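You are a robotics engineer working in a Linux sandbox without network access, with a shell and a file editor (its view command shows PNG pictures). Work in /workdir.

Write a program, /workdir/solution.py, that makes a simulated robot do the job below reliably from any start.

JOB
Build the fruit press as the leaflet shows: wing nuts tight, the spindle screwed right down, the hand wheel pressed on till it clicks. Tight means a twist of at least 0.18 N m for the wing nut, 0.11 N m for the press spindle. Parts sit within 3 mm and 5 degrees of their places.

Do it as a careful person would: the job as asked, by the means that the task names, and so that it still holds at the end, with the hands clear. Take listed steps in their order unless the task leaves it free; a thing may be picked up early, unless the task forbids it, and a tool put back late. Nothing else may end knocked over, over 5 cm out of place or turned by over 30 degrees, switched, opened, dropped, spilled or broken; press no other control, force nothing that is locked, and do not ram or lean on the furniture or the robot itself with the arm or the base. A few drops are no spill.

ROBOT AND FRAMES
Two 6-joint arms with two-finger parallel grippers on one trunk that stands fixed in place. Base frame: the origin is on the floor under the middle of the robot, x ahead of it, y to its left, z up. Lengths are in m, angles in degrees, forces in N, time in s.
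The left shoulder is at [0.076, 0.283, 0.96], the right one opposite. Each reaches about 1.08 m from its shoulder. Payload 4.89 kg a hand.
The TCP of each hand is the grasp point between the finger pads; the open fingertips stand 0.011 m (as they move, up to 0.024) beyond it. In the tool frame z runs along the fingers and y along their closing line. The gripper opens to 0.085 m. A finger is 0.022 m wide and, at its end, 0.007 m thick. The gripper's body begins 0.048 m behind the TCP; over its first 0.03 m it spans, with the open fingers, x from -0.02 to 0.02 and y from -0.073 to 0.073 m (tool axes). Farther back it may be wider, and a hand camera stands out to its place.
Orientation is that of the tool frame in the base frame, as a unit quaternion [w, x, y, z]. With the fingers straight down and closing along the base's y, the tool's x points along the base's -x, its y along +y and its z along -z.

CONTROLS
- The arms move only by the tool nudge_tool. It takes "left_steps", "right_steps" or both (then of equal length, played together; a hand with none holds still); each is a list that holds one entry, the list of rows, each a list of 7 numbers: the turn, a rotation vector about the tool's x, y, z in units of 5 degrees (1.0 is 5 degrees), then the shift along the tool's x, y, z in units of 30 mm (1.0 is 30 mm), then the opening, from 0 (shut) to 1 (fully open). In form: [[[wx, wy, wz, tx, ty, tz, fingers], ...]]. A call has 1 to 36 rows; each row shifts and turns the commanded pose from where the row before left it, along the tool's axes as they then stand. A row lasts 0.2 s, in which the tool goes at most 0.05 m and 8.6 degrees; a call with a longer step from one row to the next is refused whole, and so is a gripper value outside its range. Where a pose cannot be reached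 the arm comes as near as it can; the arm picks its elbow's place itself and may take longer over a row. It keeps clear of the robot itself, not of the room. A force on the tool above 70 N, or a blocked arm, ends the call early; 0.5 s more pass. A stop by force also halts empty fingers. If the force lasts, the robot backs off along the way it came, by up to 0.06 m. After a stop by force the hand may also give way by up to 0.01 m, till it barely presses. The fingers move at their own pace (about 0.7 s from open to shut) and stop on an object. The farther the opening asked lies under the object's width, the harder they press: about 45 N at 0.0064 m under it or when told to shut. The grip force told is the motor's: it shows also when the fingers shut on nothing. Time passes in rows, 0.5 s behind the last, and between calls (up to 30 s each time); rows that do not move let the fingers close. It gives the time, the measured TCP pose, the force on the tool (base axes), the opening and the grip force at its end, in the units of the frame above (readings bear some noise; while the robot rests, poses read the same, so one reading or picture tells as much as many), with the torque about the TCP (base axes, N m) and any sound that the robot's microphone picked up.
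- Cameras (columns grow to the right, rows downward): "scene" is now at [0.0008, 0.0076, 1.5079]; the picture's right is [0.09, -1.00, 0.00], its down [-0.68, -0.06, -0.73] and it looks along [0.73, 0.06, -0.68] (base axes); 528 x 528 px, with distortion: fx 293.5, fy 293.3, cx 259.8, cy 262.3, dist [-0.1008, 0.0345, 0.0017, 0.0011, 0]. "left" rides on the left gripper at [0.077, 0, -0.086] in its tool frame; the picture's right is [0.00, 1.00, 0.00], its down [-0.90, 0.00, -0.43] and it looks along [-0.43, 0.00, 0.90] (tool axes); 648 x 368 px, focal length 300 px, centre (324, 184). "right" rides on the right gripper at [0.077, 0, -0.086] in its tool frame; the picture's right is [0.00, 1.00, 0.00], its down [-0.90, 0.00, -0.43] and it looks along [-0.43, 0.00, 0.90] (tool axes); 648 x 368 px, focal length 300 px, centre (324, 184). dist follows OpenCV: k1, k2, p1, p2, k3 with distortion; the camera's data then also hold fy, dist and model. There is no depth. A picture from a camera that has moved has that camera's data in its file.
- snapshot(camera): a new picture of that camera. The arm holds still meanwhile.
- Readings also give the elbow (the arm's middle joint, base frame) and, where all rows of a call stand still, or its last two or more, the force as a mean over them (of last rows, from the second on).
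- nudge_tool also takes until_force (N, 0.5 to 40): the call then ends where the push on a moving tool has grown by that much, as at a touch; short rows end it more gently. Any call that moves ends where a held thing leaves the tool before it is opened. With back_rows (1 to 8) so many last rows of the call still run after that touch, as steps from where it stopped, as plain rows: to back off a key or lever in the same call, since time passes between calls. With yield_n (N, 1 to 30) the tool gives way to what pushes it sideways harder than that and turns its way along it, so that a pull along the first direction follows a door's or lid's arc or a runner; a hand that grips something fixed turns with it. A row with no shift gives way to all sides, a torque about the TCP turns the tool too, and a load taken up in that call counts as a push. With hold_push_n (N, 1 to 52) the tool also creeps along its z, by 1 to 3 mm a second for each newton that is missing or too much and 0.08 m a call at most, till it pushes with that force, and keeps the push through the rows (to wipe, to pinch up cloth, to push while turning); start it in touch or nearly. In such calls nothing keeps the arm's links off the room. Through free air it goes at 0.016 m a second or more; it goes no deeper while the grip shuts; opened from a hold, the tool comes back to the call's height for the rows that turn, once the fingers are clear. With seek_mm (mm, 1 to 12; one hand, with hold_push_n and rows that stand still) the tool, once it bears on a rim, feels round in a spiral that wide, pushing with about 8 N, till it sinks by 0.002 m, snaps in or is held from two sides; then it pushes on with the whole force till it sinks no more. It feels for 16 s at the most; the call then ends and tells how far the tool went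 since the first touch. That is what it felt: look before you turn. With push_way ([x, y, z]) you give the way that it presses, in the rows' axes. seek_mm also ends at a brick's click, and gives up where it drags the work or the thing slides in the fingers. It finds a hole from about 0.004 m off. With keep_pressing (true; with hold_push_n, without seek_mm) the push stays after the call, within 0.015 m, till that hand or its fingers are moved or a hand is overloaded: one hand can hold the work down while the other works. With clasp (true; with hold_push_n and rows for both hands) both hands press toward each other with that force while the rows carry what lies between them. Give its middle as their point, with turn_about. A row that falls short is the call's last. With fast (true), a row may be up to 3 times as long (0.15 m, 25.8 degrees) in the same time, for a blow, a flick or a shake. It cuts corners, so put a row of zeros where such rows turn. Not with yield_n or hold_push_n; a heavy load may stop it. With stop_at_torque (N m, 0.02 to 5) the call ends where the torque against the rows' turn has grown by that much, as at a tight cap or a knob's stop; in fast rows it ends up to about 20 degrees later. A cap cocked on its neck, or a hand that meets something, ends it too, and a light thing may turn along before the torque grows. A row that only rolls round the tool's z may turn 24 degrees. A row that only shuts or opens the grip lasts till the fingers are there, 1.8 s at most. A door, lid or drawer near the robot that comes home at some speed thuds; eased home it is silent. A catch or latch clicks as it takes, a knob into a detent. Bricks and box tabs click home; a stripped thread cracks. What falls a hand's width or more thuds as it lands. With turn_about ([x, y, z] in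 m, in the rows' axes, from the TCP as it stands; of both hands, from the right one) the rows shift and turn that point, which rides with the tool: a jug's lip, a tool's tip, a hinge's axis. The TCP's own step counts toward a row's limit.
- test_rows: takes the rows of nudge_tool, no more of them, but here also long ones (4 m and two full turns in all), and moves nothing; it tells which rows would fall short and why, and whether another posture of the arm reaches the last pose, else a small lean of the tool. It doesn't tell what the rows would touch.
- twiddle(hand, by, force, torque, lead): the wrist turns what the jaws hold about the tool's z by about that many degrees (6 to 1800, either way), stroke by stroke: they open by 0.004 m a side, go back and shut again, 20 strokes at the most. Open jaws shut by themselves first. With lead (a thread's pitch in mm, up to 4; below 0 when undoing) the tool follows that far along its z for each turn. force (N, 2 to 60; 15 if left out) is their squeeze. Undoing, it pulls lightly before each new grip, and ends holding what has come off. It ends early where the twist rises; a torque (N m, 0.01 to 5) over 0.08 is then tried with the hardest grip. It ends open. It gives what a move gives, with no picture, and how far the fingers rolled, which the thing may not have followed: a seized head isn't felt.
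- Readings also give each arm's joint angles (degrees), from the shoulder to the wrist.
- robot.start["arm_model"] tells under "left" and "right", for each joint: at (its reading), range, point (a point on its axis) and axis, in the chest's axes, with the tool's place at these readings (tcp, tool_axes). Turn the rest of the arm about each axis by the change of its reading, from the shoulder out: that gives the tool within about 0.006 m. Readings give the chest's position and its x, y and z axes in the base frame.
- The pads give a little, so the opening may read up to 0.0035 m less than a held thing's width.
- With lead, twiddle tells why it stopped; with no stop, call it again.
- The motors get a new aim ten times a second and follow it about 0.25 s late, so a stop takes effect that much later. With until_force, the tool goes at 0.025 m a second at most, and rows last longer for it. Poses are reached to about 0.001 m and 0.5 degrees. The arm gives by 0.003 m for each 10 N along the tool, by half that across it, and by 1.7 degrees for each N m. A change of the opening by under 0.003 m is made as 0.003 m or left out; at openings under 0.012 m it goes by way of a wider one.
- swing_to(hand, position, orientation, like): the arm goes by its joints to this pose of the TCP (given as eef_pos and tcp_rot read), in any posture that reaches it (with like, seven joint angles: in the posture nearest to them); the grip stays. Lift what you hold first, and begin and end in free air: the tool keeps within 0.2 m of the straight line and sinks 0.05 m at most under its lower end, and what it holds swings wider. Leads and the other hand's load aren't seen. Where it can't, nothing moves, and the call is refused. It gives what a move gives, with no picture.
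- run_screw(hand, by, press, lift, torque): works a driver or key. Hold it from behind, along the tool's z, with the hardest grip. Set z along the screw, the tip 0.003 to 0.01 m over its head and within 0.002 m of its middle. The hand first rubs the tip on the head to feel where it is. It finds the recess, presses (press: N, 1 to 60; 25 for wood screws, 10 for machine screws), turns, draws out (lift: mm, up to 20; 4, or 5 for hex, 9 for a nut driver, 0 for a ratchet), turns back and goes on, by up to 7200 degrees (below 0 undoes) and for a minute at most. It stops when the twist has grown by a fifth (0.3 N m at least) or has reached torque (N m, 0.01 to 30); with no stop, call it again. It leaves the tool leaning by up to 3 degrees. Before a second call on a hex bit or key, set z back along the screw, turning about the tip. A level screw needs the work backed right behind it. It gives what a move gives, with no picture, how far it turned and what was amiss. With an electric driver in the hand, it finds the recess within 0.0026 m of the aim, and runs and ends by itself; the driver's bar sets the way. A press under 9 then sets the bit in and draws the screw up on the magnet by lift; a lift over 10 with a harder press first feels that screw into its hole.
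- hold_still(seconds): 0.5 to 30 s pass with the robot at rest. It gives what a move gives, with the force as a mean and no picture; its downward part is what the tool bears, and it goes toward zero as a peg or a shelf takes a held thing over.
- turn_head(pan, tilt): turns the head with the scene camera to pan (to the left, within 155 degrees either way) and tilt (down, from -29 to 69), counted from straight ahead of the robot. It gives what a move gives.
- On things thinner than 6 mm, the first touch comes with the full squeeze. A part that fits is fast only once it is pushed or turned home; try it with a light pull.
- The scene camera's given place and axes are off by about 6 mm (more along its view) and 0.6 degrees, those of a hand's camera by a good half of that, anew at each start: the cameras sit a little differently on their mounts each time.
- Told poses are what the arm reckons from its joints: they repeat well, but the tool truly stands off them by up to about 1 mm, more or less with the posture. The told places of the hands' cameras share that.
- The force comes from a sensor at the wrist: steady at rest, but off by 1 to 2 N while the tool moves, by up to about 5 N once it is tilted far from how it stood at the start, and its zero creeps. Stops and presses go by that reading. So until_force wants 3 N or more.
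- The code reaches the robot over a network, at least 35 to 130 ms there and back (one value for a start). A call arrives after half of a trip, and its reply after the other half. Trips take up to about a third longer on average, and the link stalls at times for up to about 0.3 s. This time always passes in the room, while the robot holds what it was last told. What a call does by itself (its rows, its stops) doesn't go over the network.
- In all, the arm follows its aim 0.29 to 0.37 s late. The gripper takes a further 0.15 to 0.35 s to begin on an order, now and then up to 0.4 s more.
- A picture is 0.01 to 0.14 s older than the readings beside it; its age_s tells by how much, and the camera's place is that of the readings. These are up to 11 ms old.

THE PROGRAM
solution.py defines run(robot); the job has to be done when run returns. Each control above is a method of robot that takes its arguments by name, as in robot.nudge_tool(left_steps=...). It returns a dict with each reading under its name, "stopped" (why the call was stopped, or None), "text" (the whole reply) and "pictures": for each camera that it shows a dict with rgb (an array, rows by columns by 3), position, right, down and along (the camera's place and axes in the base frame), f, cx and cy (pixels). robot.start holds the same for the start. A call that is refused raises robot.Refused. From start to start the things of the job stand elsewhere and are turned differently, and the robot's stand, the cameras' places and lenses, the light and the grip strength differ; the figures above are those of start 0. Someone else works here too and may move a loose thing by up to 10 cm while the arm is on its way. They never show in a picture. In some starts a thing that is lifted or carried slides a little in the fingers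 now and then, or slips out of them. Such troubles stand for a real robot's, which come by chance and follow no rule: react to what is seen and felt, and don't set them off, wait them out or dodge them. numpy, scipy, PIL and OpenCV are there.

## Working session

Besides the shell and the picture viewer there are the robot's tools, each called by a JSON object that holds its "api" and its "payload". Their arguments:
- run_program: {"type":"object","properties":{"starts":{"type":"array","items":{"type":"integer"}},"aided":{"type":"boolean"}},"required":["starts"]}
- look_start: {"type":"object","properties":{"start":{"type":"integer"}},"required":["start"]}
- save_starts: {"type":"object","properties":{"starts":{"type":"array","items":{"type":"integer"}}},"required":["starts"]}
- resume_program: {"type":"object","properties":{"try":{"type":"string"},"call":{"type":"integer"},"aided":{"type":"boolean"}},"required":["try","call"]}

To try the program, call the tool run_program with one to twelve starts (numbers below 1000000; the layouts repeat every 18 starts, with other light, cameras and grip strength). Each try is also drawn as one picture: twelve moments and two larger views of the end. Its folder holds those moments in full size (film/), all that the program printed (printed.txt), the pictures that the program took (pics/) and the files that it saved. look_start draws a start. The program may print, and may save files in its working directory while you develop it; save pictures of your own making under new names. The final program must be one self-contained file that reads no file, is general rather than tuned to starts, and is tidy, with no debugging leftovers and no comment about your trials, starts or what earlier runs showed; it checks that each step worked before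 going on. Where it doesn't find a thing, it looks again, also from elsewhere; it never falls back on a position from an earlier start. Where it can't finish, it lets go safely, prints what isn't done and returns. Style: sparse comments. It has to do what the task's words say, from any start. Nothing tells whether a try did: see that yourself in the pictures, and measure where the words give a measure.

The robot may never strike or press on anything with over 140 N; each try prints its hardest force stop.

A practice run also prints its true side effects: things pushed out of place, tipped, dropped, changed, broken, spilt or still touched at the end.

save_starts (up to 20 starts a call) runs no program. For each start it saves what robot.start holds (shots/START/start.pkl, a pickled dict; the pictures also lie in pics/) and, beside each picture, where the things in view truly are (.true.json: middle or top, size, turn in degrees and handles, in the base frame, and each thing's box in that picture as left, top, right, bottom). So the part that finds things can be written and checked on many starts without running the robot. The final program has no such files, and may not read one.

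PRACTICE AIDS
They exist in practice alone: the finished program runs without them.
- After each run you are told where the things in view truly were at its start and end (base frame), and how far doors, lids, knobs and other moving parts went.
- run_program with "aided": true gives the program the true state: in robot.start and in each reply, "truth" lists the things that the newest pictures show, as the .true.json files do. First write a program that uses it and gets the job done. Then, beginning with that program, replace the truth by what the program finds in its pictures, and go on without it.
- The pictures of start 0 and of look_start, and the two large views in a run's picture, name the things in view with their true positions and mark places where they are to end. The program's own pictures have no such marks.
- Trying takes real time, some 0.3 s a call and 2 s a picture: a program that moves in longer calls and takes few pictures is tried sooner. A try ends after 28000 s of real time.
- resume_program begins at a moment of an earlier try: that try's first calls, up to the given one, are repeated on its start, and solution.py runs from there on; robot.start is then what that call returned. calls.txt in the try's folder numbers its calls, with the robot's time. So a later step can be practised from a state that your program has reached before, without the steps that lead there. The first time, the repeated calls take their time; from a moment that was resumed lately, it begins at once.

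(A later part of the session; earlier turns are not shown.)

```bash
cd /workdir; cat src/70_job.py; cat dev/debug.py
```

```text
# ---------------------------------------------------------------- the job

NUT_TORQUE, SPINDLE_TORQUE, SPINDLE_LEAD = 0.34, 0.2, 4.0
ATTEMPTS = 6


class Seat:
    """A part's place in the base's frame. Heights of its foot in mm: mouth, where it starts to enter;
    rest, where it is let go; home, where it ends."""

    def __init__(self, part, mouth, rest, home, forces, at=np.eye(4), finish=None, grips=None):
        self.part, self.forces, self.finish, self.grips = part, forces, finish, grips
        self.mouth, self.rest, self.home = mouth * MM, rest * MM, home * MM
        self.at = at
        self.thing = None

    def poses(self, height):
        turns = range(0, 180, 15) if self.part is NUT else [0]
        return [self.at @ pose(height * Z, turn(Z, a)) for a in turns]


class Job(Handler):
    def __init__(self, robot):
        super().__init__(robot)
        self.troubles = (Mishap, robot.Refused)
        pockets = [pose(R=turn(Z, 36 * k)) @ pose(0.062 * X) for k in (0, 9, 1, 8, 2, 7, 3, 6, 4, 5)]
        rods = [pose(y * Y) for y in (-0.108, 0.108)]
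        by_the_body = [grip for grip in NUT.grips if grip.width == 18 * MM]
        self.seats = [Seat(STRAINER, 58.5, 38, 38, (6, 12)),
                      *(Seat(STAVE, 58.5, 38.5, 38.5, (8, 14), at) for at in pockets),
                      Seat(PLATE, 110, 74, 74, (4, 8)),
                      Seat(HOOP, 134, 126, 118.5, (5, 10)),
                      *(Seat(TUBE, 187, 51.5, 51.5, (8, 12), at) for at in rods),
                      Seat(CROSSBAR, 187, 157, 157, (8, 14)),
                      *(Seat(NUT, 187, 182.5, 175, (3, 5), at, self.run_nut, by_the_body) for at in rods),
                      Seat(SPINDLE, 185, 165, 149, (4, 7), finish=self.run_spindle),
                      Seat(WHEEL, 255, 244.5, 241, (4, 6), finish=self.press_wheel)]

    def height(self, arm):
        """How high the held part's foot is above the base's."""
        return (inv(arm.base) @ arm.T @ arm.hold)[2, 3]

    def push_in(self, arm, seat):
        """Lower the held part, feeling for the opening where it lands on the rim; tells whether it went in."""
        for force in (*seat.forces, seat.forces[-1]):
            self.sink(arm, self.height(arm) - seat.rest, force)
            if self.height(arm) > max(seat.mouth - 3 * MM, seat.rest + 2.5 * MM):
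                arm.push_down(8, seek_mm=4)
            if self.height(arm) < seat.rest + 2.5 * MM:
                return True
        return False

    def lift_out(self, arm, by):
        path = [arm.within_reach(T, 10) for T in arm.between(arm.aim, shifted(arm.aim, by * Z), 3 * MM)]
        return not arm.play(path + path[-1:], until_force=arm.held.part.weight + 9)

    def insert(self, seat):
        entry = seat.mouth - seat.rest
        plan = self.fetch(seat.part, [self.base.T @ P for P in seat.poses(seat.rest)], entry=entry, grips=seat.grips)
        arm, place = plan.arm, inv(self.base.T) @ plan.target
        for _ in range(3):
            self.line_up(arm, place, entry)
            if self.push_in(arm, seat) or not self.lift_out(arm, seat.mouth + 0.012 - self.height(arm)):
                break
        else:
            raise Mishap(f'the {seat.part.name} did not go in')
        if seat.part is NUT:
            self.start_thread(arm)
        seat.thing = arm.held
        self.release(arm)

    def locate(self, thing, P, views):
        """Fit a part that should be at a pose, but may have stuck above it."""
        part, clutter = thing.part, self.clutter(thing)
        found = fit(part.shape, P, views, (1, 1, 1, 0.7, 0.7, 2), clutter, (4, 3, 2, 2), part.middle)
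        others = [fit(part.shape, T, views, (2.5, 2.5, 3, 3, 3, 3), clutter, (7, 5, 3, 2, 2), part.middle)
                  for T in (thing.T, *(shifted(P, mm * MM * Z) for mm in (0, 4, 9, 15, 21)))]
        other = max(others, key=lambda f: f.support)
        log('  locate', part.name, f'{found.score:.2f} {other.score:.2f} | {found.support:.2f} {other.support:.2f} n{found.count}', diff(P, found.T), diff(P, other.T), versus(part, P))  #dbg
        return other if other.support > found.support + 0.07 else found

    def inspect(self, seat, height):
        """Whether the seat's part is seen to sit at this height. If not, it counts as loose or lost."""
        thing, part, arm = seat.thing, seat.part, self.busy
        views = [arm.look()]
        self.check_base(arm, views[0])
        P = arm.base @ min((P @ S for P in seat.poses(height) for S in part.alike), key=lambda P: twist(arm.base @ P, thing.T))
        for closer in (False, True):
            if closer:
                views = self.views_round(arm, Thing(part, P).top, (-130, -45, 45, 130), 0.17)
            found = self.locate(thing, P, views)
            off = apply(found.T, part.middle) - apply(P, part.middle)
            thing.built = found.score > 0.3 and np.linalg.norm(off) < 2.5 * MM and angle(found.T[:3, 2], P[:3, 2]) < 3.5
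            if thing.built:
                thing.T = P
                return True
        log('NOT SEATED', part.name)  #dbg
        thing.T, seat.thing = found.T, None
        if found.score < LIKELY:
            self.things.remove(thing)
            self.resurvey(thing.middle)
        return False

    def upright(self, arm, tip, width, wound=0):
        """The most upright pose with the fingertips' middle at a point of the base's frame."""
        tip = apply(arm.base, tip)
        for lean in range(30):
            z = turn(np.cross(arm.outward(tip), Z), lean) @ -Z
            T = arm.rolled(tip - z * fingertip(width), z, -wound * arm.mirror[1])
            if arm.posture(T)[0] > STRETCH:
                break
        return T

    def come_over(self, tip, opening):
        """Bring the hand that stands most upright there over a point of the base's frame."""
        arm = min(self.arms, key=lambda arm: self.upright(arm, tip, opening)[2, 2] + 0.001 * (arm is not self.busy))
        arm.opening = opening
        self.travel(arm, arm.within_reach(backed(self.upright(arm, tip, opening), HOVER), 12))
        return arm

    def start_thread(self, arm):
        """Give the held nut its first turn under a light push."""
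        foot = (arm.T @ arm.hold)[:3, 3]
        turned = [pose(foot - 1.5 * MM * Z, turn(Z, -a)) @ shifted(arm.aim, -foot) for a in range(0, 61, 5)]
        arm.play(list(itertools.takewhile(arm.reaches, turned)), stop_at_torque=0.2)
        log('  started', arm.force, arm.torque, self.height(arm))  #dbg

    def sight(self, arm, seat):
        """Follow the seat's part on its way down the thread; tells the height of its foot."""
        thing, view = seat.thing, arm.look()
        self.check_base(arm, view)
        foot = np.r_[(arm.base @ seat.at)[:2, 3], thing.T[2, 3]]
        starts = [pose(foot, turn(Z, heading(thing.T[:3, 0]) + a)) for a in range(0, 180, 15)] if thing.part is NUT else \
            [pose([*foot[:2], TABLE + height]) for height in np.linspace(seat.home, seat.rest, 5)]
        fits = [fit(thing.part.shape, T, [view], (0.7, 0.7, 2, 0.1, 0.1, 8), self.clutter(thing)) for T in starts]
        found = max(fits, key=lambda f: f.score + 0.05 * (f is fits[0]))
        log('  sight', show(found.T), f'{found.score:.2f}', fits.index(found), diff(pose(foot), pose(found.T[:3, 3])))  #dbg
        if found.score < 0.3:
            self.things.remove(thing)
            seat.thing = None
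            raise Mishap(f'the {thing.part.name} is not seen on its thread')
        thing.T = found.T
        return found.T[2, 3] - arm.base[2, 3]

    def run_nut(self, seat):
        """Drive the nut by its wings with half open fingers till it is tight."""
        fork, clear, slack, end = 24 * MM, 56 * MM, 39, 115
        nut, tip = seat.thing, seat.at[:3, 3] + (seat.home + 9 * MM) * Z
        arm = self.come_over(tip, clear)
        self.sight(arm, seat)
        for _ in range(24):
            T = self.upright(arm, tip, fork)
            start = (heading(T[:3, 0]) - heading(nut.T[:3, 0]) + 160) % 180 - 160
            arm.roll(start - arm.wound(arm.aim), 22)
            arm.go([arm.within_reach(P, 12) for P in arm.between(arm.aim, T @ pose(R=turn(Z, start)), 5 * MM)])
            arm.fingers(fork)
            idle = arm.torque[2]
            stopped = arm.roll(end - start, 12, stop_at_torque=0.1)
            while (stopped or arm.torque[2] - idle > 0.1) and arm.torque[2] - idle < NUT_TORQUE and arm.wound(arm.aim) < end + 40:
                arm.roll(4, 2)
            tight = arm.torque[2] - idle >= NUT_TORQUE
            log('  stroke', f'{start:.0f} {arm.wound(arm.aim):.0f} {arm.torque[2] - idle:.2f}', bool(stopped), arm.force)  #dbg
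            nut.T = pose(nut.T[:3, 3], turn(Z, heading(arm.aim[:3, 0]) + slack))
            arm.fingers(clear)
            height = self.sight(arm, seat)
            if tight:
                self.back_off(arm)
                return height < seat.home + 2.5 * MM
        raise Mishap('the wing nut does not get tight')

    def run_spindle(self, seat):
        collar, width = 76 * MM, 29.5 * MM
        arm = self.come_over((seat.rest + collar) * Z, 45 * MM)
        height = self.sight(arm, seat)
        for _ in range(4):
            goal = self.upright(arm, (height + collar) * Z, width)
            arm.go([arm.within_reach(T, 12) for T in arm.between(arm.aim, goal, 4 * MM)])
            stopped = arm.twiddle(by=1800, force=15, torque=SPINDLE_TORQUE, lead=SPINDLE_LEAD)
            log('  twiddle', [l[:200] for l in arm.reply['text'].splitlines() if not l.startswith(('left', 'right', 'chest', 'head', 'time'))], arm.force)  #dbg
            height = self.sight(arm, seat)
            if 'torque' in stopped and height < seat.home + 3 * MM:
                self.back_off(arm)
                return True
        raise Mishap('the spindle does not get tight')

    def press_wheel(self, seat):
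        """Press on the wheel's cap with shut fingers till it clicks."""
        cap = (seat.rest + 29.3 * MM) * Z
        arm = self.come_over(cap, 0)
        self.check_base(arm, arm.look())
        arm.go([arm.within_reach(T, 12) for T in arm.between(arm.aim, self.upright(arm, cap + 6 * MM * Z, 0), 5 * MM)])
        self.sink(arm, 6 * MM, 4)
        for force in (30, 52):
            if not self.clicked():
                arm.push_down(force)
        self.back_off(arm)
        arm.fingers(FULL)
        return self.clicked() and self.inspect(seat, seat.home)

    def clicked(self):
        return any(word in arm.heard for arm in self.arms for word in ('snap', 'click'))

    def recover(self, trouble, seat):
        """Free the hand, and learn anew where things are."""
        log('TROUBLE', repr(trouble))  #dbg
        arm = self.busy or self.left
        place = arm.T[:3, 3]
        if arm.held and not arm.emptied:
            self.lift_out(arm, 0.03)
            if isinstance(trouble, BaseMoved):
                self.relocate_base()
            self.put_away(arm)
            return
        lost, arm.held = arm.held, None
        arm.fingers(max(arm.opening, arm.width + 9 * MM * (arm.opening == 0)))
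        self.back_off(arm)
        if isinstance(trouble, BaseMoved):
            self.relocate_base()
        elif lost and np.linalg.norm((arm.T @ arm.hold - arm.base @ seat.at)[:2, 3]) < 0.03:
            seat.thing, lost.T = lost, arm.T @ arm.hold
            self.things.append(lost)
        elif seat.thing is None:
            self.resurvey(place)
            if lost and self.missing(lost.part):
                self.search(lost.part, place)

    def complete(self, seat):
        if seat.thing is None:
            self.left.heard = self.right.heard = ''
            self.insert(seat)
        if not seat.thing.built and not self.inspect(seat, seat.rest if seat.finish else seat.home):
            return False
        return seat.finish is None or seat.finish(seat)

    def persist(self, step, seat=None):
        trouble = None
        for _ in range(ATTEMPTS):
            try:
                if trouble and seat:
                    self.recover(trouble, seat)
                trouble = None
                if step():
                    return
            except self.troubles as error:
                trouble = error
        raise trouble or Mishap(f'the {seat.part.name} does not stay in its place')

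    def build(self):
        self.persist(lambda: self.survey() or True)
        checkpoint(self, 'survey')  #dbg
        while self.seats:
            seat = self.seats[0]
            self.persist(lambda: self.complete(seat), seat)
            self.seats.pop(0)
            checkpoint(self, 20 - len(self.seats))  #dbg

    def leave(self):
        """Let go of what is held and take the hands away."""
        arm = self.busy
        if arm is None:
            return
        if arm.held and not arm.emptied:
            self.put_away(arm)
        arm.held = None
        arm.fingers(max(arm.opening, arm.width + 9 * MM))
        self.park(arm)


def run(robot):
    job = Job(robot)
    for stage in (job.build, job.leave):
        try:
            stage()
        except job.troubles as trouble:
            print(f'Stopped: {trouble}.')
    if job.seats:
        print('Not done:', ', '.join(seat.part.name for seat in job.seats))
    else:
        print('The press is built.')
import time as _time, pickle as _pickle, traceback as _tb
np.set_printoptions(precision=2, suppress=True, linewidth=170)
_now=[0,0]
def log(*a):
    with open('log.txt','a') as f: print(f'{_now[0]:.0f} #{_now[1]}',*a,file=f)
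def show(T): return f'[{T[0,3]*1000:.1f} {T[1,3]*1000:.1f} {T[2,3]*1000:.1f}] y{heading(T[:3,0]):.1f} t{min(angle(T[:3,2],Z),angle(T[:3,2],-Z)):.1f}'
def diff(A,B): return f'{((B[:3,3]-A[:3,3])*1000).round(2)} {np.degrees(rotvec(B[:3,:3]@A[:3,:3].T)).round(2)}'
class Counted:
    def __init__(s,r): s._r=r; s.start=r.start; s.Refused=r.Refused
    def __getattr__(s,k):
        f=getattr(s._r,k)
        def g(**kw):
            _now[1]+=1; r=f(**kw); _now[0]=r.get('time',_now[0]); _truth[0]=r.get('truth',_truth[0]); return r
        return g
_PARTS={p.name:p for p in list(COUNTS)+[BASE]}
def checkpoint(cell,tag):
    d=dict(call=_now[1],left=len(cell.seats),busy=cell.busy and cell.busy.side,things=[(t.part.name,t.T,t.built,t.score) for t in cell.things],
           arms=[dict(fix=a.camera.fix,mount=a.mount,aim=a.aim,opening=a.opening,base=a.base,hold=a.hold,held=a.held and a.held.part.name,
                      grip=a.held and a.held.part.grips.index(a.grip)) for a in cell.arms])
    _pickle.dump(d,open(f'state_{tag}.pkl','wb')); log('checkpoint',tag,'-'*20)
def restore(cls,robot,d):
    pic=dict(position=np.zeros(3),right=X,down=Y,along=Z)
    robot.start=dict(robot.start,pictures=dict(left=pic,right=pic))
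    cell=cls(robot); cell.unseen=0.12; cell.surveyed=True; _now[1]=d['call']
    cell.seats=cell.seats[len(cell.seats)-d['left']:]
    for n,T,b,s in d['things']:
        t=Thing(_PARTS[n],T,s); t.built=b; cell.things.append(t)
        if n=='base': cell.base=t
    for a,e in zip(cell.arms,d['arms']):
        a.camera.fix=e['fix']; a.mount=e['mount']; a.aim=e['aim']; a.opening=e['opening']; a.base=e['base']; a.hold=e['hold']
        if e['held']: a.held=Thing(_PARTS[e['held']],a.T@a.hold); a.grip=a.held.part.grips[e['grip']]
        if a.side==d['busy']: cell.busy=a
    return cell
def guarded(f):
    def run(robot):
        t=_time.process_time()
        try: f(Counted(robot))
        except Exception as e:
            log(_tb.format_exc()); print('EXC',repr(e)[:200])
        log('cpu',_time.process_time()-t)
    return run
_NAMES={'stave':'oak stave','hoop':'top hoop','strainer':'pulp strainer','plate':'pressing plate','spindle':'press spindle'}
_truth=[None]
def versus(part,T):
    m=apply(T,part.middle); c=[t for t in _truth[0] or [] if t['name']==_NAMES.get(part.name,part.name)]
    if not c: return 'no truth'
    t=min(c,key=lambda t:np.linalg.norm(m-t['centre']))
    return f"true-est {((t['centre']-m)*1000).round(1)} tilt {t['tilt']} vs {angle(T[:3,2],Z):.1f}"
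_look=Arm.look; _cell=[None]
def _l(self):
    v=_look(self); c=_cell[0]
    with open('views.pkl','ab') as f:
        _pickle.dump(dict(call=_now[1],side=self.side,told=v.told,tool=v.tool,width=self.width,fix=self.camera.fix,hold=self.hold,held=self.held and self.held.part.name,
                          things=[(t.part.name,t.T,t.built) for t in c.things]),f)
    return v
Arm.look=_l
_init=Cell.__init__
def _i(self,robot): _init(self,robot); _cell[0]=self
Cell.__init__=_i
```

```bash
cd /workdir; cat src/10_solids.py src/20_vision.py
```

```text
# ---------------------------------------------------------------- solids and edge models

class Solids:
    """Boxes and hollow cylinders. A row: centre, axes, half sizes, bore radius (-1 for a box)."""

    def __init__(self, rows=()):
        self.rows = np.array(rows, float).reshape(-1, 16)
        self.c, self.half, self.bore = self.rows[:, :3], self.rows[:, 12:15], self.rows[:, 15]
        self.R = self.rows[:, 3:12].reshape(-1, 3, 3)
        self.radius = np.linalg.norm(self.half, axis=1)
        extent = (np.abs(self.R) @ self.half[..., None])[..., 0]
        self.lo, self.hi = self.c - extent, self.c + extent

    def __add__(self, other):
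        return Solids(np.vstack([self.rows, other.rows]))

    def moved(self, T):
        return Solids(np.c_[apply(T, self.c), (T[:3, :3] @ self.R).reshape(-1, 9), self.half, self.bore])

    def near(self, p, reach):
        return Solids(self.rows[self.distances(np.reshape(p, (1, 3)))[:, 0] < reach])

    def local(self, points):
        return (points[None] - self.c[:, None]) @ self.R

    def distances(self, points):
        q = np.abs(self.local(points))
        d = q - self.half[:, None]
        k = self.bore >= 0
        r = np.hypot(q[k, :, 0], q[k, :, 1])
        bore = self.bore[k, None]
        d[k, :, 0] = np.maximum(r - self.half[k, None, 0], np.where(bore > 0, bore - r, -1))
        d[k, :, 1] = -1
        return np.linalg.norm(np.maximum(d, 0), axis=2) + np.minimum(d.max(2), 0)

    def distance(self, points):
        return self.distances(points).min(0, initial=1.0)

    def room(self, points, enough):
        """The least distance to the points, as far as it is less than enough."""
        close = ((self.lo < points.max(0) + enough) & (self.hi > points.min(0) - enough)).all(1)
        if not close.any():
            return enough
        points = points[points[:, 2] < self.hi[close, 2].max() + enough]
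        return Solids(self.rows[close]).distances(points).min(initial=enough)

    def skin(self, step):
        """Points on the surfaces, at most about a step apart."""
        points = []
        for c, R, half, bore in zip(self.c, self.R, self.half, self.bore):
            xs, ys, zs = (np.linspace(-h, h, int(2 * h / step) + 2) for h in half)
            if bore < 0:
                q = np.array(list(itertools.product(xs, ys, zs)))
                q = q[(np.abs(q) > half - 1e-9).any(1)]
            else:
                a = np.linspace(0, 2 * np.pi, max(8, int(6.3 * half[0] / step)), endpoint=False)
                rings = [(half[0], z) for z in zs] + [(r, z) for z in zs[[0, -1]] for r in np.arange(bore, half[0], step)]
                q = np.vstack([np.c_[r * np.cos(a), r * np.sin(a), z + 0 * a] for r, z in rings])
            points.append(c + q @ R.T)
        return np.vstack(points)

    def hide(self, eye, points, slack=1.2 * MM):
        """Which of the points are hidden from the eye."""
        if not len(points) or not len(self.rows):
            return np.zeros(len(points), bool)
        rays = points - eye
        length = np.linalg.norm(rays, axis=1)
        rays = rays / length[:, None]
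        to = self.c - eye
        along = to @ rays.T
        close = (to ** 2).sum(1)[:, None] - along ** 2 < self.radius[:, None] ** 2
        i, j = np.nonzero(close & (along - self.radius[:, None] < length))
        o = np.einsum('nk,nkl->nl', -to[i], self.R[i])
        d = np.einsum('nk,nkl->nl', rays[j], self.R[i])
        d = np.where(np.abs(d) < 1e-9, 1e-9, d)
        half, bore = self.half[i] - 0.1 * MM, self.bore[i]
        a, b = (-half - o) / d, (half - o) / d
        enter = np.maximum(np.minimum(a, b).max(1), 0.01)
        leave = np.minimum(np.maximum(a, b).min(1), length[j] - slack)
        dd = (d[:, :2] ** 2).sum(1)
        mid = -(o[:, :2] * d[:, :2]).sum(1) / dd
        miss = (o[:, :2] ** 2).sum(1) - mid ** 2 * dd
        outer = np.where(bore >= 0, np.sqrt(np.maximum(half[:, 0] ** 2 - miss, 0) / dd), np.inf)
        inner = np.where(bore > 0, np.sqrt(np.maximum((bore + 0.1 * MM) ** 2 - miss, 0) / dd), 0)
        enter, leave = np.maximum(enter, mid - outer), np.minimum(leave, mid + outer)
        hit = (leave > enter) & ((enter < mid - inner) | (leave > mid + inner))
        return np.bincount(j[hit], minlength=len(points)) > 0


class Shape:
    """A part's solids and the edges that pictures show of it; lengths are given in mm."""

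    def __init__(self, step=2.5):
        self.step = step
        self.solids = Solids()
        self.edges = np.zeros((0, 9))
        self.outlines = []

    def _add(self, points, tangents, bright):
        rows = np.c_[points * MM, np.broadcast_to(tangents, points.shape), np.broadcast_to(bright, points.shape)]
        self.edges = np.vstack([self.edges, rows])
        return self

    def line(self, a, b, bright=(0, 0, 0)):
        a, b = np.array(a, float), np.array(b, float)
        length = np.linalg.norm(b - a)
        n = max(2, int(round(length / self.step)))
        margin = min(1.5 / length, 0.3)
        return self._add(a + np.linspace(margin, 1 - margin, n)[:, None] * (b - a), unit(b - a), bright)

    def path(self, corners):
        for a, b in zip(corners, corners[1:]):
            self.line(a, b)
        return self

    def circle(self, r, z, at=(0, 0), bright=0, arc=(0, 360)):
        n = max(12, int(np.radians(arc[1] - arc[0]) * r / self.step))
        a = np.radians(arc[0] + (np.arange(n) + 0.5) / n * (arc[1] - arc[0]))
        out = np.c_[np.cos(a), np.sin(a), 0 * a]
        return self._add(out * r + [*at, z], np.cross(Z, out), out * bright)

    def box(self, lo, hi, R=np.eye(3), edges=True):
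        lo, hi = np.array(lo, float), np.array(hi, float)
        self.solids += Solids([[*R @ (lo + hi) / 2 * MM, *R.ravel(), *np.abs(hi - lo) / 2 * MM, -1]])
        for a in itertools.product((0, 1), repeat=3) if edges else ():
            for k in np.nonzero(np.array(a) == 0)[0]:
                self.line(R @ np.where(a, hi, lo), R @ np.where(a + np.eye(3)[k], hi, lo))
        return self

    def cylinder(self, r, z0, z1, bore=0, at=(0, 0), R=np.eye(3), rims=True, sides=True):
        centre = R @ [*at, (z0 + z1) / 2] * MM
        self.solids += Solids([[*centre, *R.ravel(), r * MM, r * MM, (z1 - z0) / 2 * MM, bore * MM]])
        for z in (z0, z1) if rims else ():
            for radius in (r, bore) if bore else (r,):
                self.circle(radius, z, at)
        if sides:
            heights = np.linspace(z0 + 1.5, z1 - 1.5, max(2, int((z1 - z0) / self.step)))
            self.outlines.append((np.array(at) * MM, r * MM, heights * MM))
        return self

    def beam(self, a, b, half_x, half_width):
        """A solid bar between two points of the y-z plane."""
        a, b = np.array([0, *a], float), np.array([0, *b], float)
        R = np.c_[X, np.cross(unit(b - a), X), unit(b - a)]
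        margin = np.array([half_x, half_width, half_width * 0.6])
        return self.box(a @ R - margin, b @ R + margin, R, edges=False)

    def samples(self, eye):
        """Edge points, tangents and brighter sides as seen from an eye in the part's frame."""
        rows = [self.edges]
        for at, r, heights in self.outlines:
            to = eye[:2] - at
            far = np.linalg.norm(to)
            for side in (-1, 1) if far > 1.3 * r else ():
                a = np.arctan2(to[1], to[0]) + side * np.arccos(r / far)
                row = np.array([at[0] + r * np.cos(a), at[1] + r * np.sin(a), 0, 0, 0, 1, 0, 0, 0])
                rows.append(row + heights[:, None] * np.eye(9)[2])
        rows = np.vstack(rows)
        return rows[~self.solids.hide(eye, rows[:, :3])]


def fingertip(width):
    """How far the fingertips stand beyond the TCP at this opening."""
    return np.sqrt(0.0575 ** 2 - (width / 2 - 0.0057) ** 2) - 0.033


@functools.cache
def hand_model(width_mm):
    """The hand's solids in the tool frame, and points on the pads and on the rest of it."""
    w, t = width_mm / 2, fingertip(width_mm * MM) / MM
    pads, links, body = Shape(), Shape(), Shape()
    for k in (-1, 1):
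        pads.box((-11, k * w, t - 38), (11, k * (w + 7.5), t), edges=False)
        pads.box((-7.5, k * (w + 7), t - 38), (7.5, k * (w + 13), t - 6), edges=False)
        links.beam((k * (w + 7), t - 44), (k * 13, -62), 19.5, 6)
        links.beam((k * (w + 7), t - 45), (k * (w + 26), t - 48), 13.5, 6)
        links.beam((k * (w + 26), t - 47), (k * (56 + w / 6), -66 - w / 2.2), 13.5, 7)
    links.box((-16, -24, -60), (16, 24, -48), edges=False)
    body.box((-19.5, -54, -92), (19.5, 54, -58), edges=False)
    body.cylinder(39, -295, -99)
    camera = Shape().box((64, -15, -116), (101, 15, -83), edges=False).box((37, -7, -126), (64, 7, -104), edges=False)
    rest = np.vstack([links.solids.skin(8 * MM), (body.solids + camera.solids).skin(13 * MM)])
    return pads.solids + links.solids + body.solids, pads.solids.skin(5 * MM), rest


# ---------------------------------------------------------------- pictures

FINE = np.float32(128)


def sample(image, uv):
    values = cv2.remap(image, np.ascontiguousarray(uv, np.float32), None, cv2.INTER_LINEAR)
    return values / FINE if image.dtype == np.int16 else values


def packed(image):
    return np.clip(np.round(image * FINE), -32767, 32767).astype(np.int16)


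def camera_axes(picture):
    return Rotation.from_matrix(np.c_[picture['right'], picture['down'], picture['along']]).as_matrix()


class Camera:
    """A hand camera; fix is its true pose relative to the told one."""

    def __init__(self):
        self.fix = np.eye(4)


class View:
    def __init__(self, picture, camera, told, tool, width):
        self.camera, self.told, self.tool = camera, told, tool
        self.f, self.centre = picture['f'], np.array([picture['cx'], picture['cy']]) - 0.5
        rgb = cv2.GaussianBlur(picture['rgb'].astype(np.float32), (0, 0), 0.7)
        self.rgb, self.size = np.round(rgb).astype(np.uint8), np.array(rgb.shape[1::-1])
        self.fresh = np.full(rgb.shape[:2], 255, np.uint8)
        self.fingers = hand_model(round(width / MM))[0].moved(tool)
        mix = np.array([[0.4, 0.45, 0.15], [0.8, -0.8, 0], [0.3, 0.3, -0.6]], np.float32)
        channels = rgb @ mix.T
        channels[..., 1:] = cv2.GaussianBlur(channels[..., 1:], (0, 0), 0.7)
        level = np.sqrt(cv2.GaussianBlur(channels[..., 0], (0, 0), 4) + 15)[..., None]
        gx, gy = cv2.Scharr(channels, -1, 1, 0) / level, cv2.Scharr(channels, -1, 0, 1) / level
        grain = np.percentile(np.sqrt((gx ** 2 + gy ** 2).sum(2)), 25)
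        self.gx, self.gy = packed(gx / (grain + 1)), packed(gy / (grain + 1))

    @property
    def T(self):
        return self.told @ self.camera.fix

    def ridges(self):
        """Thinned edges as the products of their normals' parts, and where the fingers leave the view free."""
        gx, gy = self.gx / FINE, self.gy / FINE
        a, b, c = ((p * q).sum(2) for p, q in ((gx, gx), (gx, gy), (gy, gy)))
        power = np.hypot(a - c, 2 * b)
        normal = cv2.merge(cv2.polarToCart(None, np.arctan2(2 * b, a - c) / 2))
        grid = np.dstack(np.meshgrid(*map(np.arange, self.size)))
        crest = (power >= sample(power, grid + normal)) & (power > sample(power, grid - normal))
        trust = crest * power / (power + 9)
        nx, ny = cv2.split(normal)
        ridges = cv2.GaussianBlur(np.dstack([nx * nx, nx * ny, ny * ny]) * trust[..., None] * 2.3, (0, 0), 1.0)
        rays = np.dstack([(grid[::4, ::4] + 1.5 - self.centre) / self.f, np.ones(grid[::4, ::4].shape[:2])])
        hidden = self.fingers.hide(self.T[:3, 3], apply(self.T, rays.reshape(-1, 3))).reshape(rays.shape[:2])
        free = cv2.resize(cv2.erode(np.float32(~hidden), np.ones((3, 3))), tuple(self.size))
        return packed(np.dstack([ridges, free]))

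    def project(self, points):
        q = apply(inv(self.T), points)
        return q[..., :2] / np.maximum(q[..., 2:], 1e-3) * self.f + self.centre

    def inside(self, uv, margin=4):
        return ((uv > margin) & (uv < self.size - 1 - margin)).all(-1)

    def sees(self, points, clutter):
        seen = self.inside(self.project(points))
        seen[seen] = ~(self.fingers + clutter).hide(self.T[:3, 3], points[seen])
        return seen

    def colours(self, points):
        return sample(self.rgb, self.project(points)[None])[0]

    def without(self, things):
        """This view with the edges of known things left out."""
        mask = np.full(self.size[::-1], 255, np.uint8)
        clutter = solids_of(things)
        for thing in things:
            rows = thing.part.shape.samples(apply(inv(thing.T), self.T[:3, 3]))
            rows = rows[self.sees(apply(thing.T, rows[:, :3]), clutter)]
            ends = [self.project(apply(thing.T, rows[:, :3] + k * rows[:, 3:6] * thing.part.shape.step * MM)) for k in (-0.6, 0.6)]
            cv2.polylines(mask, np.round(np.stack(ends, 1)).astype(np.int32), False, 0, 3)
        view = copy.copy(self)
        view.fresh = cv2.GaussianBlur(mask, (0, 0), 0.8)
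        return view

    def probe(self, shape, T, reach, clutter):
        """For each visible edge point of the part: the edge strength along its normal."""
        C = self.T
        rows = shape.samples(apply(inv(T), C[:3, 3]))
        rows = rows[self.sees(apply(T, rows[:, :3]), clutter)]
        points = apply(T, rows[:, :3])
        uv = self.project(points)
        tangent = self.project(points + rows[:, 3:6] @ T[:3, :3].T * MM) - uv
        keep = np.linalg.norm(tangent, axis=1) > 0.25 * self.f * MM / np.linalg.norm(points - C[:3, 3], axis=1)
        keep &= self.fresh[tuple(np.round(uv).astype(int).T[::-1])] > 127
        rows, points, uv, tangent = rows[keep], points[keep], uv[keep], unit(tangent[keep])
        if len(rows) < 3:
            return None
        normal = tangent[:, ::-1] * [-1, 1]
        bright = np.sign(((self.project(points + rows[:, 6:] @ T[:3, :3].T * MM) - uv) * normal).sum(1))
        bright *= np.abs(rows[:, 6:]).sum(1) > 0
        offsets = np.arange(-reach, reach + 0.1, 0.5 if reach < 5 else 1)
        grid = uv[:, None] + offsets[:, None] * normal[:, None]
        gx, gy = (sum(sample(g, grid + k * tangent[:, None]) for k in (-1.2, 0, 1.2)) / 3
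                  for g in (self.gx, self.gy))
        across = gx * normal[:, None, :1] + gy * normal[:, None, 1:]
        along = gx * tangent[:, None, :1] + gy * tangent[:, None, 1:]
        strength = np.sqrt(np.maximum((across ** 2).sum(2) - 2 * (along ** 2).sum(2), 0))
        strength *= across[..., 0] * bright[:, None] >= 0
        return points, normal, offsets, strength, np.abs(rows[:, 3:6]).argmax(1)

    def match(self, shape, T, reach, clutter):
        """Edge points, their normals, the offsets to the picture's edges in px, the trust in those, and their ways."""
        found = self.probe(shape, T, reach, clutter)
        if found is None:
            return None
        points, normal, offsets, s, ways = found
        peak = (s[:, 1:-1] > s[:, :-2]) & (s[:, 1:-1] >= s[:, 2:])
        trust = peak * s[:, 1:-1] ** 2 / (s[:, 1:-1] ** 2 + 9)
        k = (trust * s[:, 1:-1] ** 0.3 * np.exp(-(offsets[1:-1] / reach) ** 2 * 1.5)).argmax(1)
        i = np.arange(len(k))
        a, b, c = s[i, k], s[i, k + 1], s[i, k + 2]
        fine = np.clip(0.5 * (c - a) / np.maximum(2 * b - a - c, 1e-6), -0.5, 0.5)
        return points, normal, offsets[k + 1] + fine * (offsets[1] - offsets[0]), trust[i, k], ways

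    def slopes(self, points, normal):
        """The shift of points along the picture's normals (px) for each metre that they move."""
        C = self.T
        q = apply(inv(C), points)
        g = np.c_[normal, -(normal * q[:, :2]).sum(1) / q[:, 2]] * self.f / q[:, 2:]
        return g @ C[:3, :3].T


class Fit:
    """A fitted pose, and the shares of its edge points that lie on (score) and near (support) edges in the pictures."""

    def __init__(self, T, count=0, score=0.0, support=0.0):
        self.T, self.count, self.score, self.support = T, count, score, support


def fit(shape, T0, views, sigma, clutter=Solids(), reaches=(5, 3, 2, 2), pivot=(0, 0, 0), axes=np.eye(3), camera=None):
    """Fit a part's pose to the views. sigma: how far it may be off, in mm and degrees along the axes.
    With a camera, that camera's mounting is fitted as well."""
    sigma = np.r_[np.array(sigma[:3]) * MM, np.radians(sigma[3:])]
    if camera:
        sigma = np.r_[sigma, [3 * MM] * 3, np.radians([0.35] * 3)]
    x = np.zeros(len(sigma))
    if camera:
        x[6:] = np.r_[camera.fix[:3, 3], rotvec(camera.fix[:3, :3])]
    T, about = T0, apply(T0, pivot)
    for reach in reaches:
        J, r, trust, ways = [], [], [], []
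        for view in views:
            found = view.match(shape, T, reach, clutter)
            if found is None:
                continue
            points, normal, offset, weight, way = found
            g = view.slopes(points, normal)
            columns = [g @ axes, np.cross(points - apply(T, pivot), g) @ axes]
            if camera:
                C = view.T
                columns += [-g @ C[:3, :3], -np.cross(points - C[:3, 3], g) @ C[:3, :3]]
            J.append(np.hstack(columns))
            r.append(offset)
            trust.append(weight)
            ways.append(way)
        if not J:
            return Fit(T)
        J, r, trust, ways = map(np.concatenate, (J, r, trust, ways))
        step = np.zeros(len(x))
        for scale in np.geomspace(reach, max(0.5, reach / 6), 6):
            w = trust / (1 + ((r - J @ step) / scale) ** 2) ** 2
            H = J.T @ (J * w[:, None]) + np.diag(sigma ** -2.0)
            step = np.linalg.solve(H, J.T @ (w * r) - x / sigma ** 2)
        x += step
        T = pose(about + axes @ x[:3], from_rotvec(axes @ x[3:6])) @ shifted(T0, -about)
        if camera:
            camera.fix = pose(x[6:9], from_rotvec(x[9:]))
    shares = (np.average(trust * np.exp(-((r - J @ step) / px) ** 2), weights=np.bincount(ways)[ways] ** -0.5) for px in (1, 2.2))
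    return Fit(T, len(r), *shares)
```

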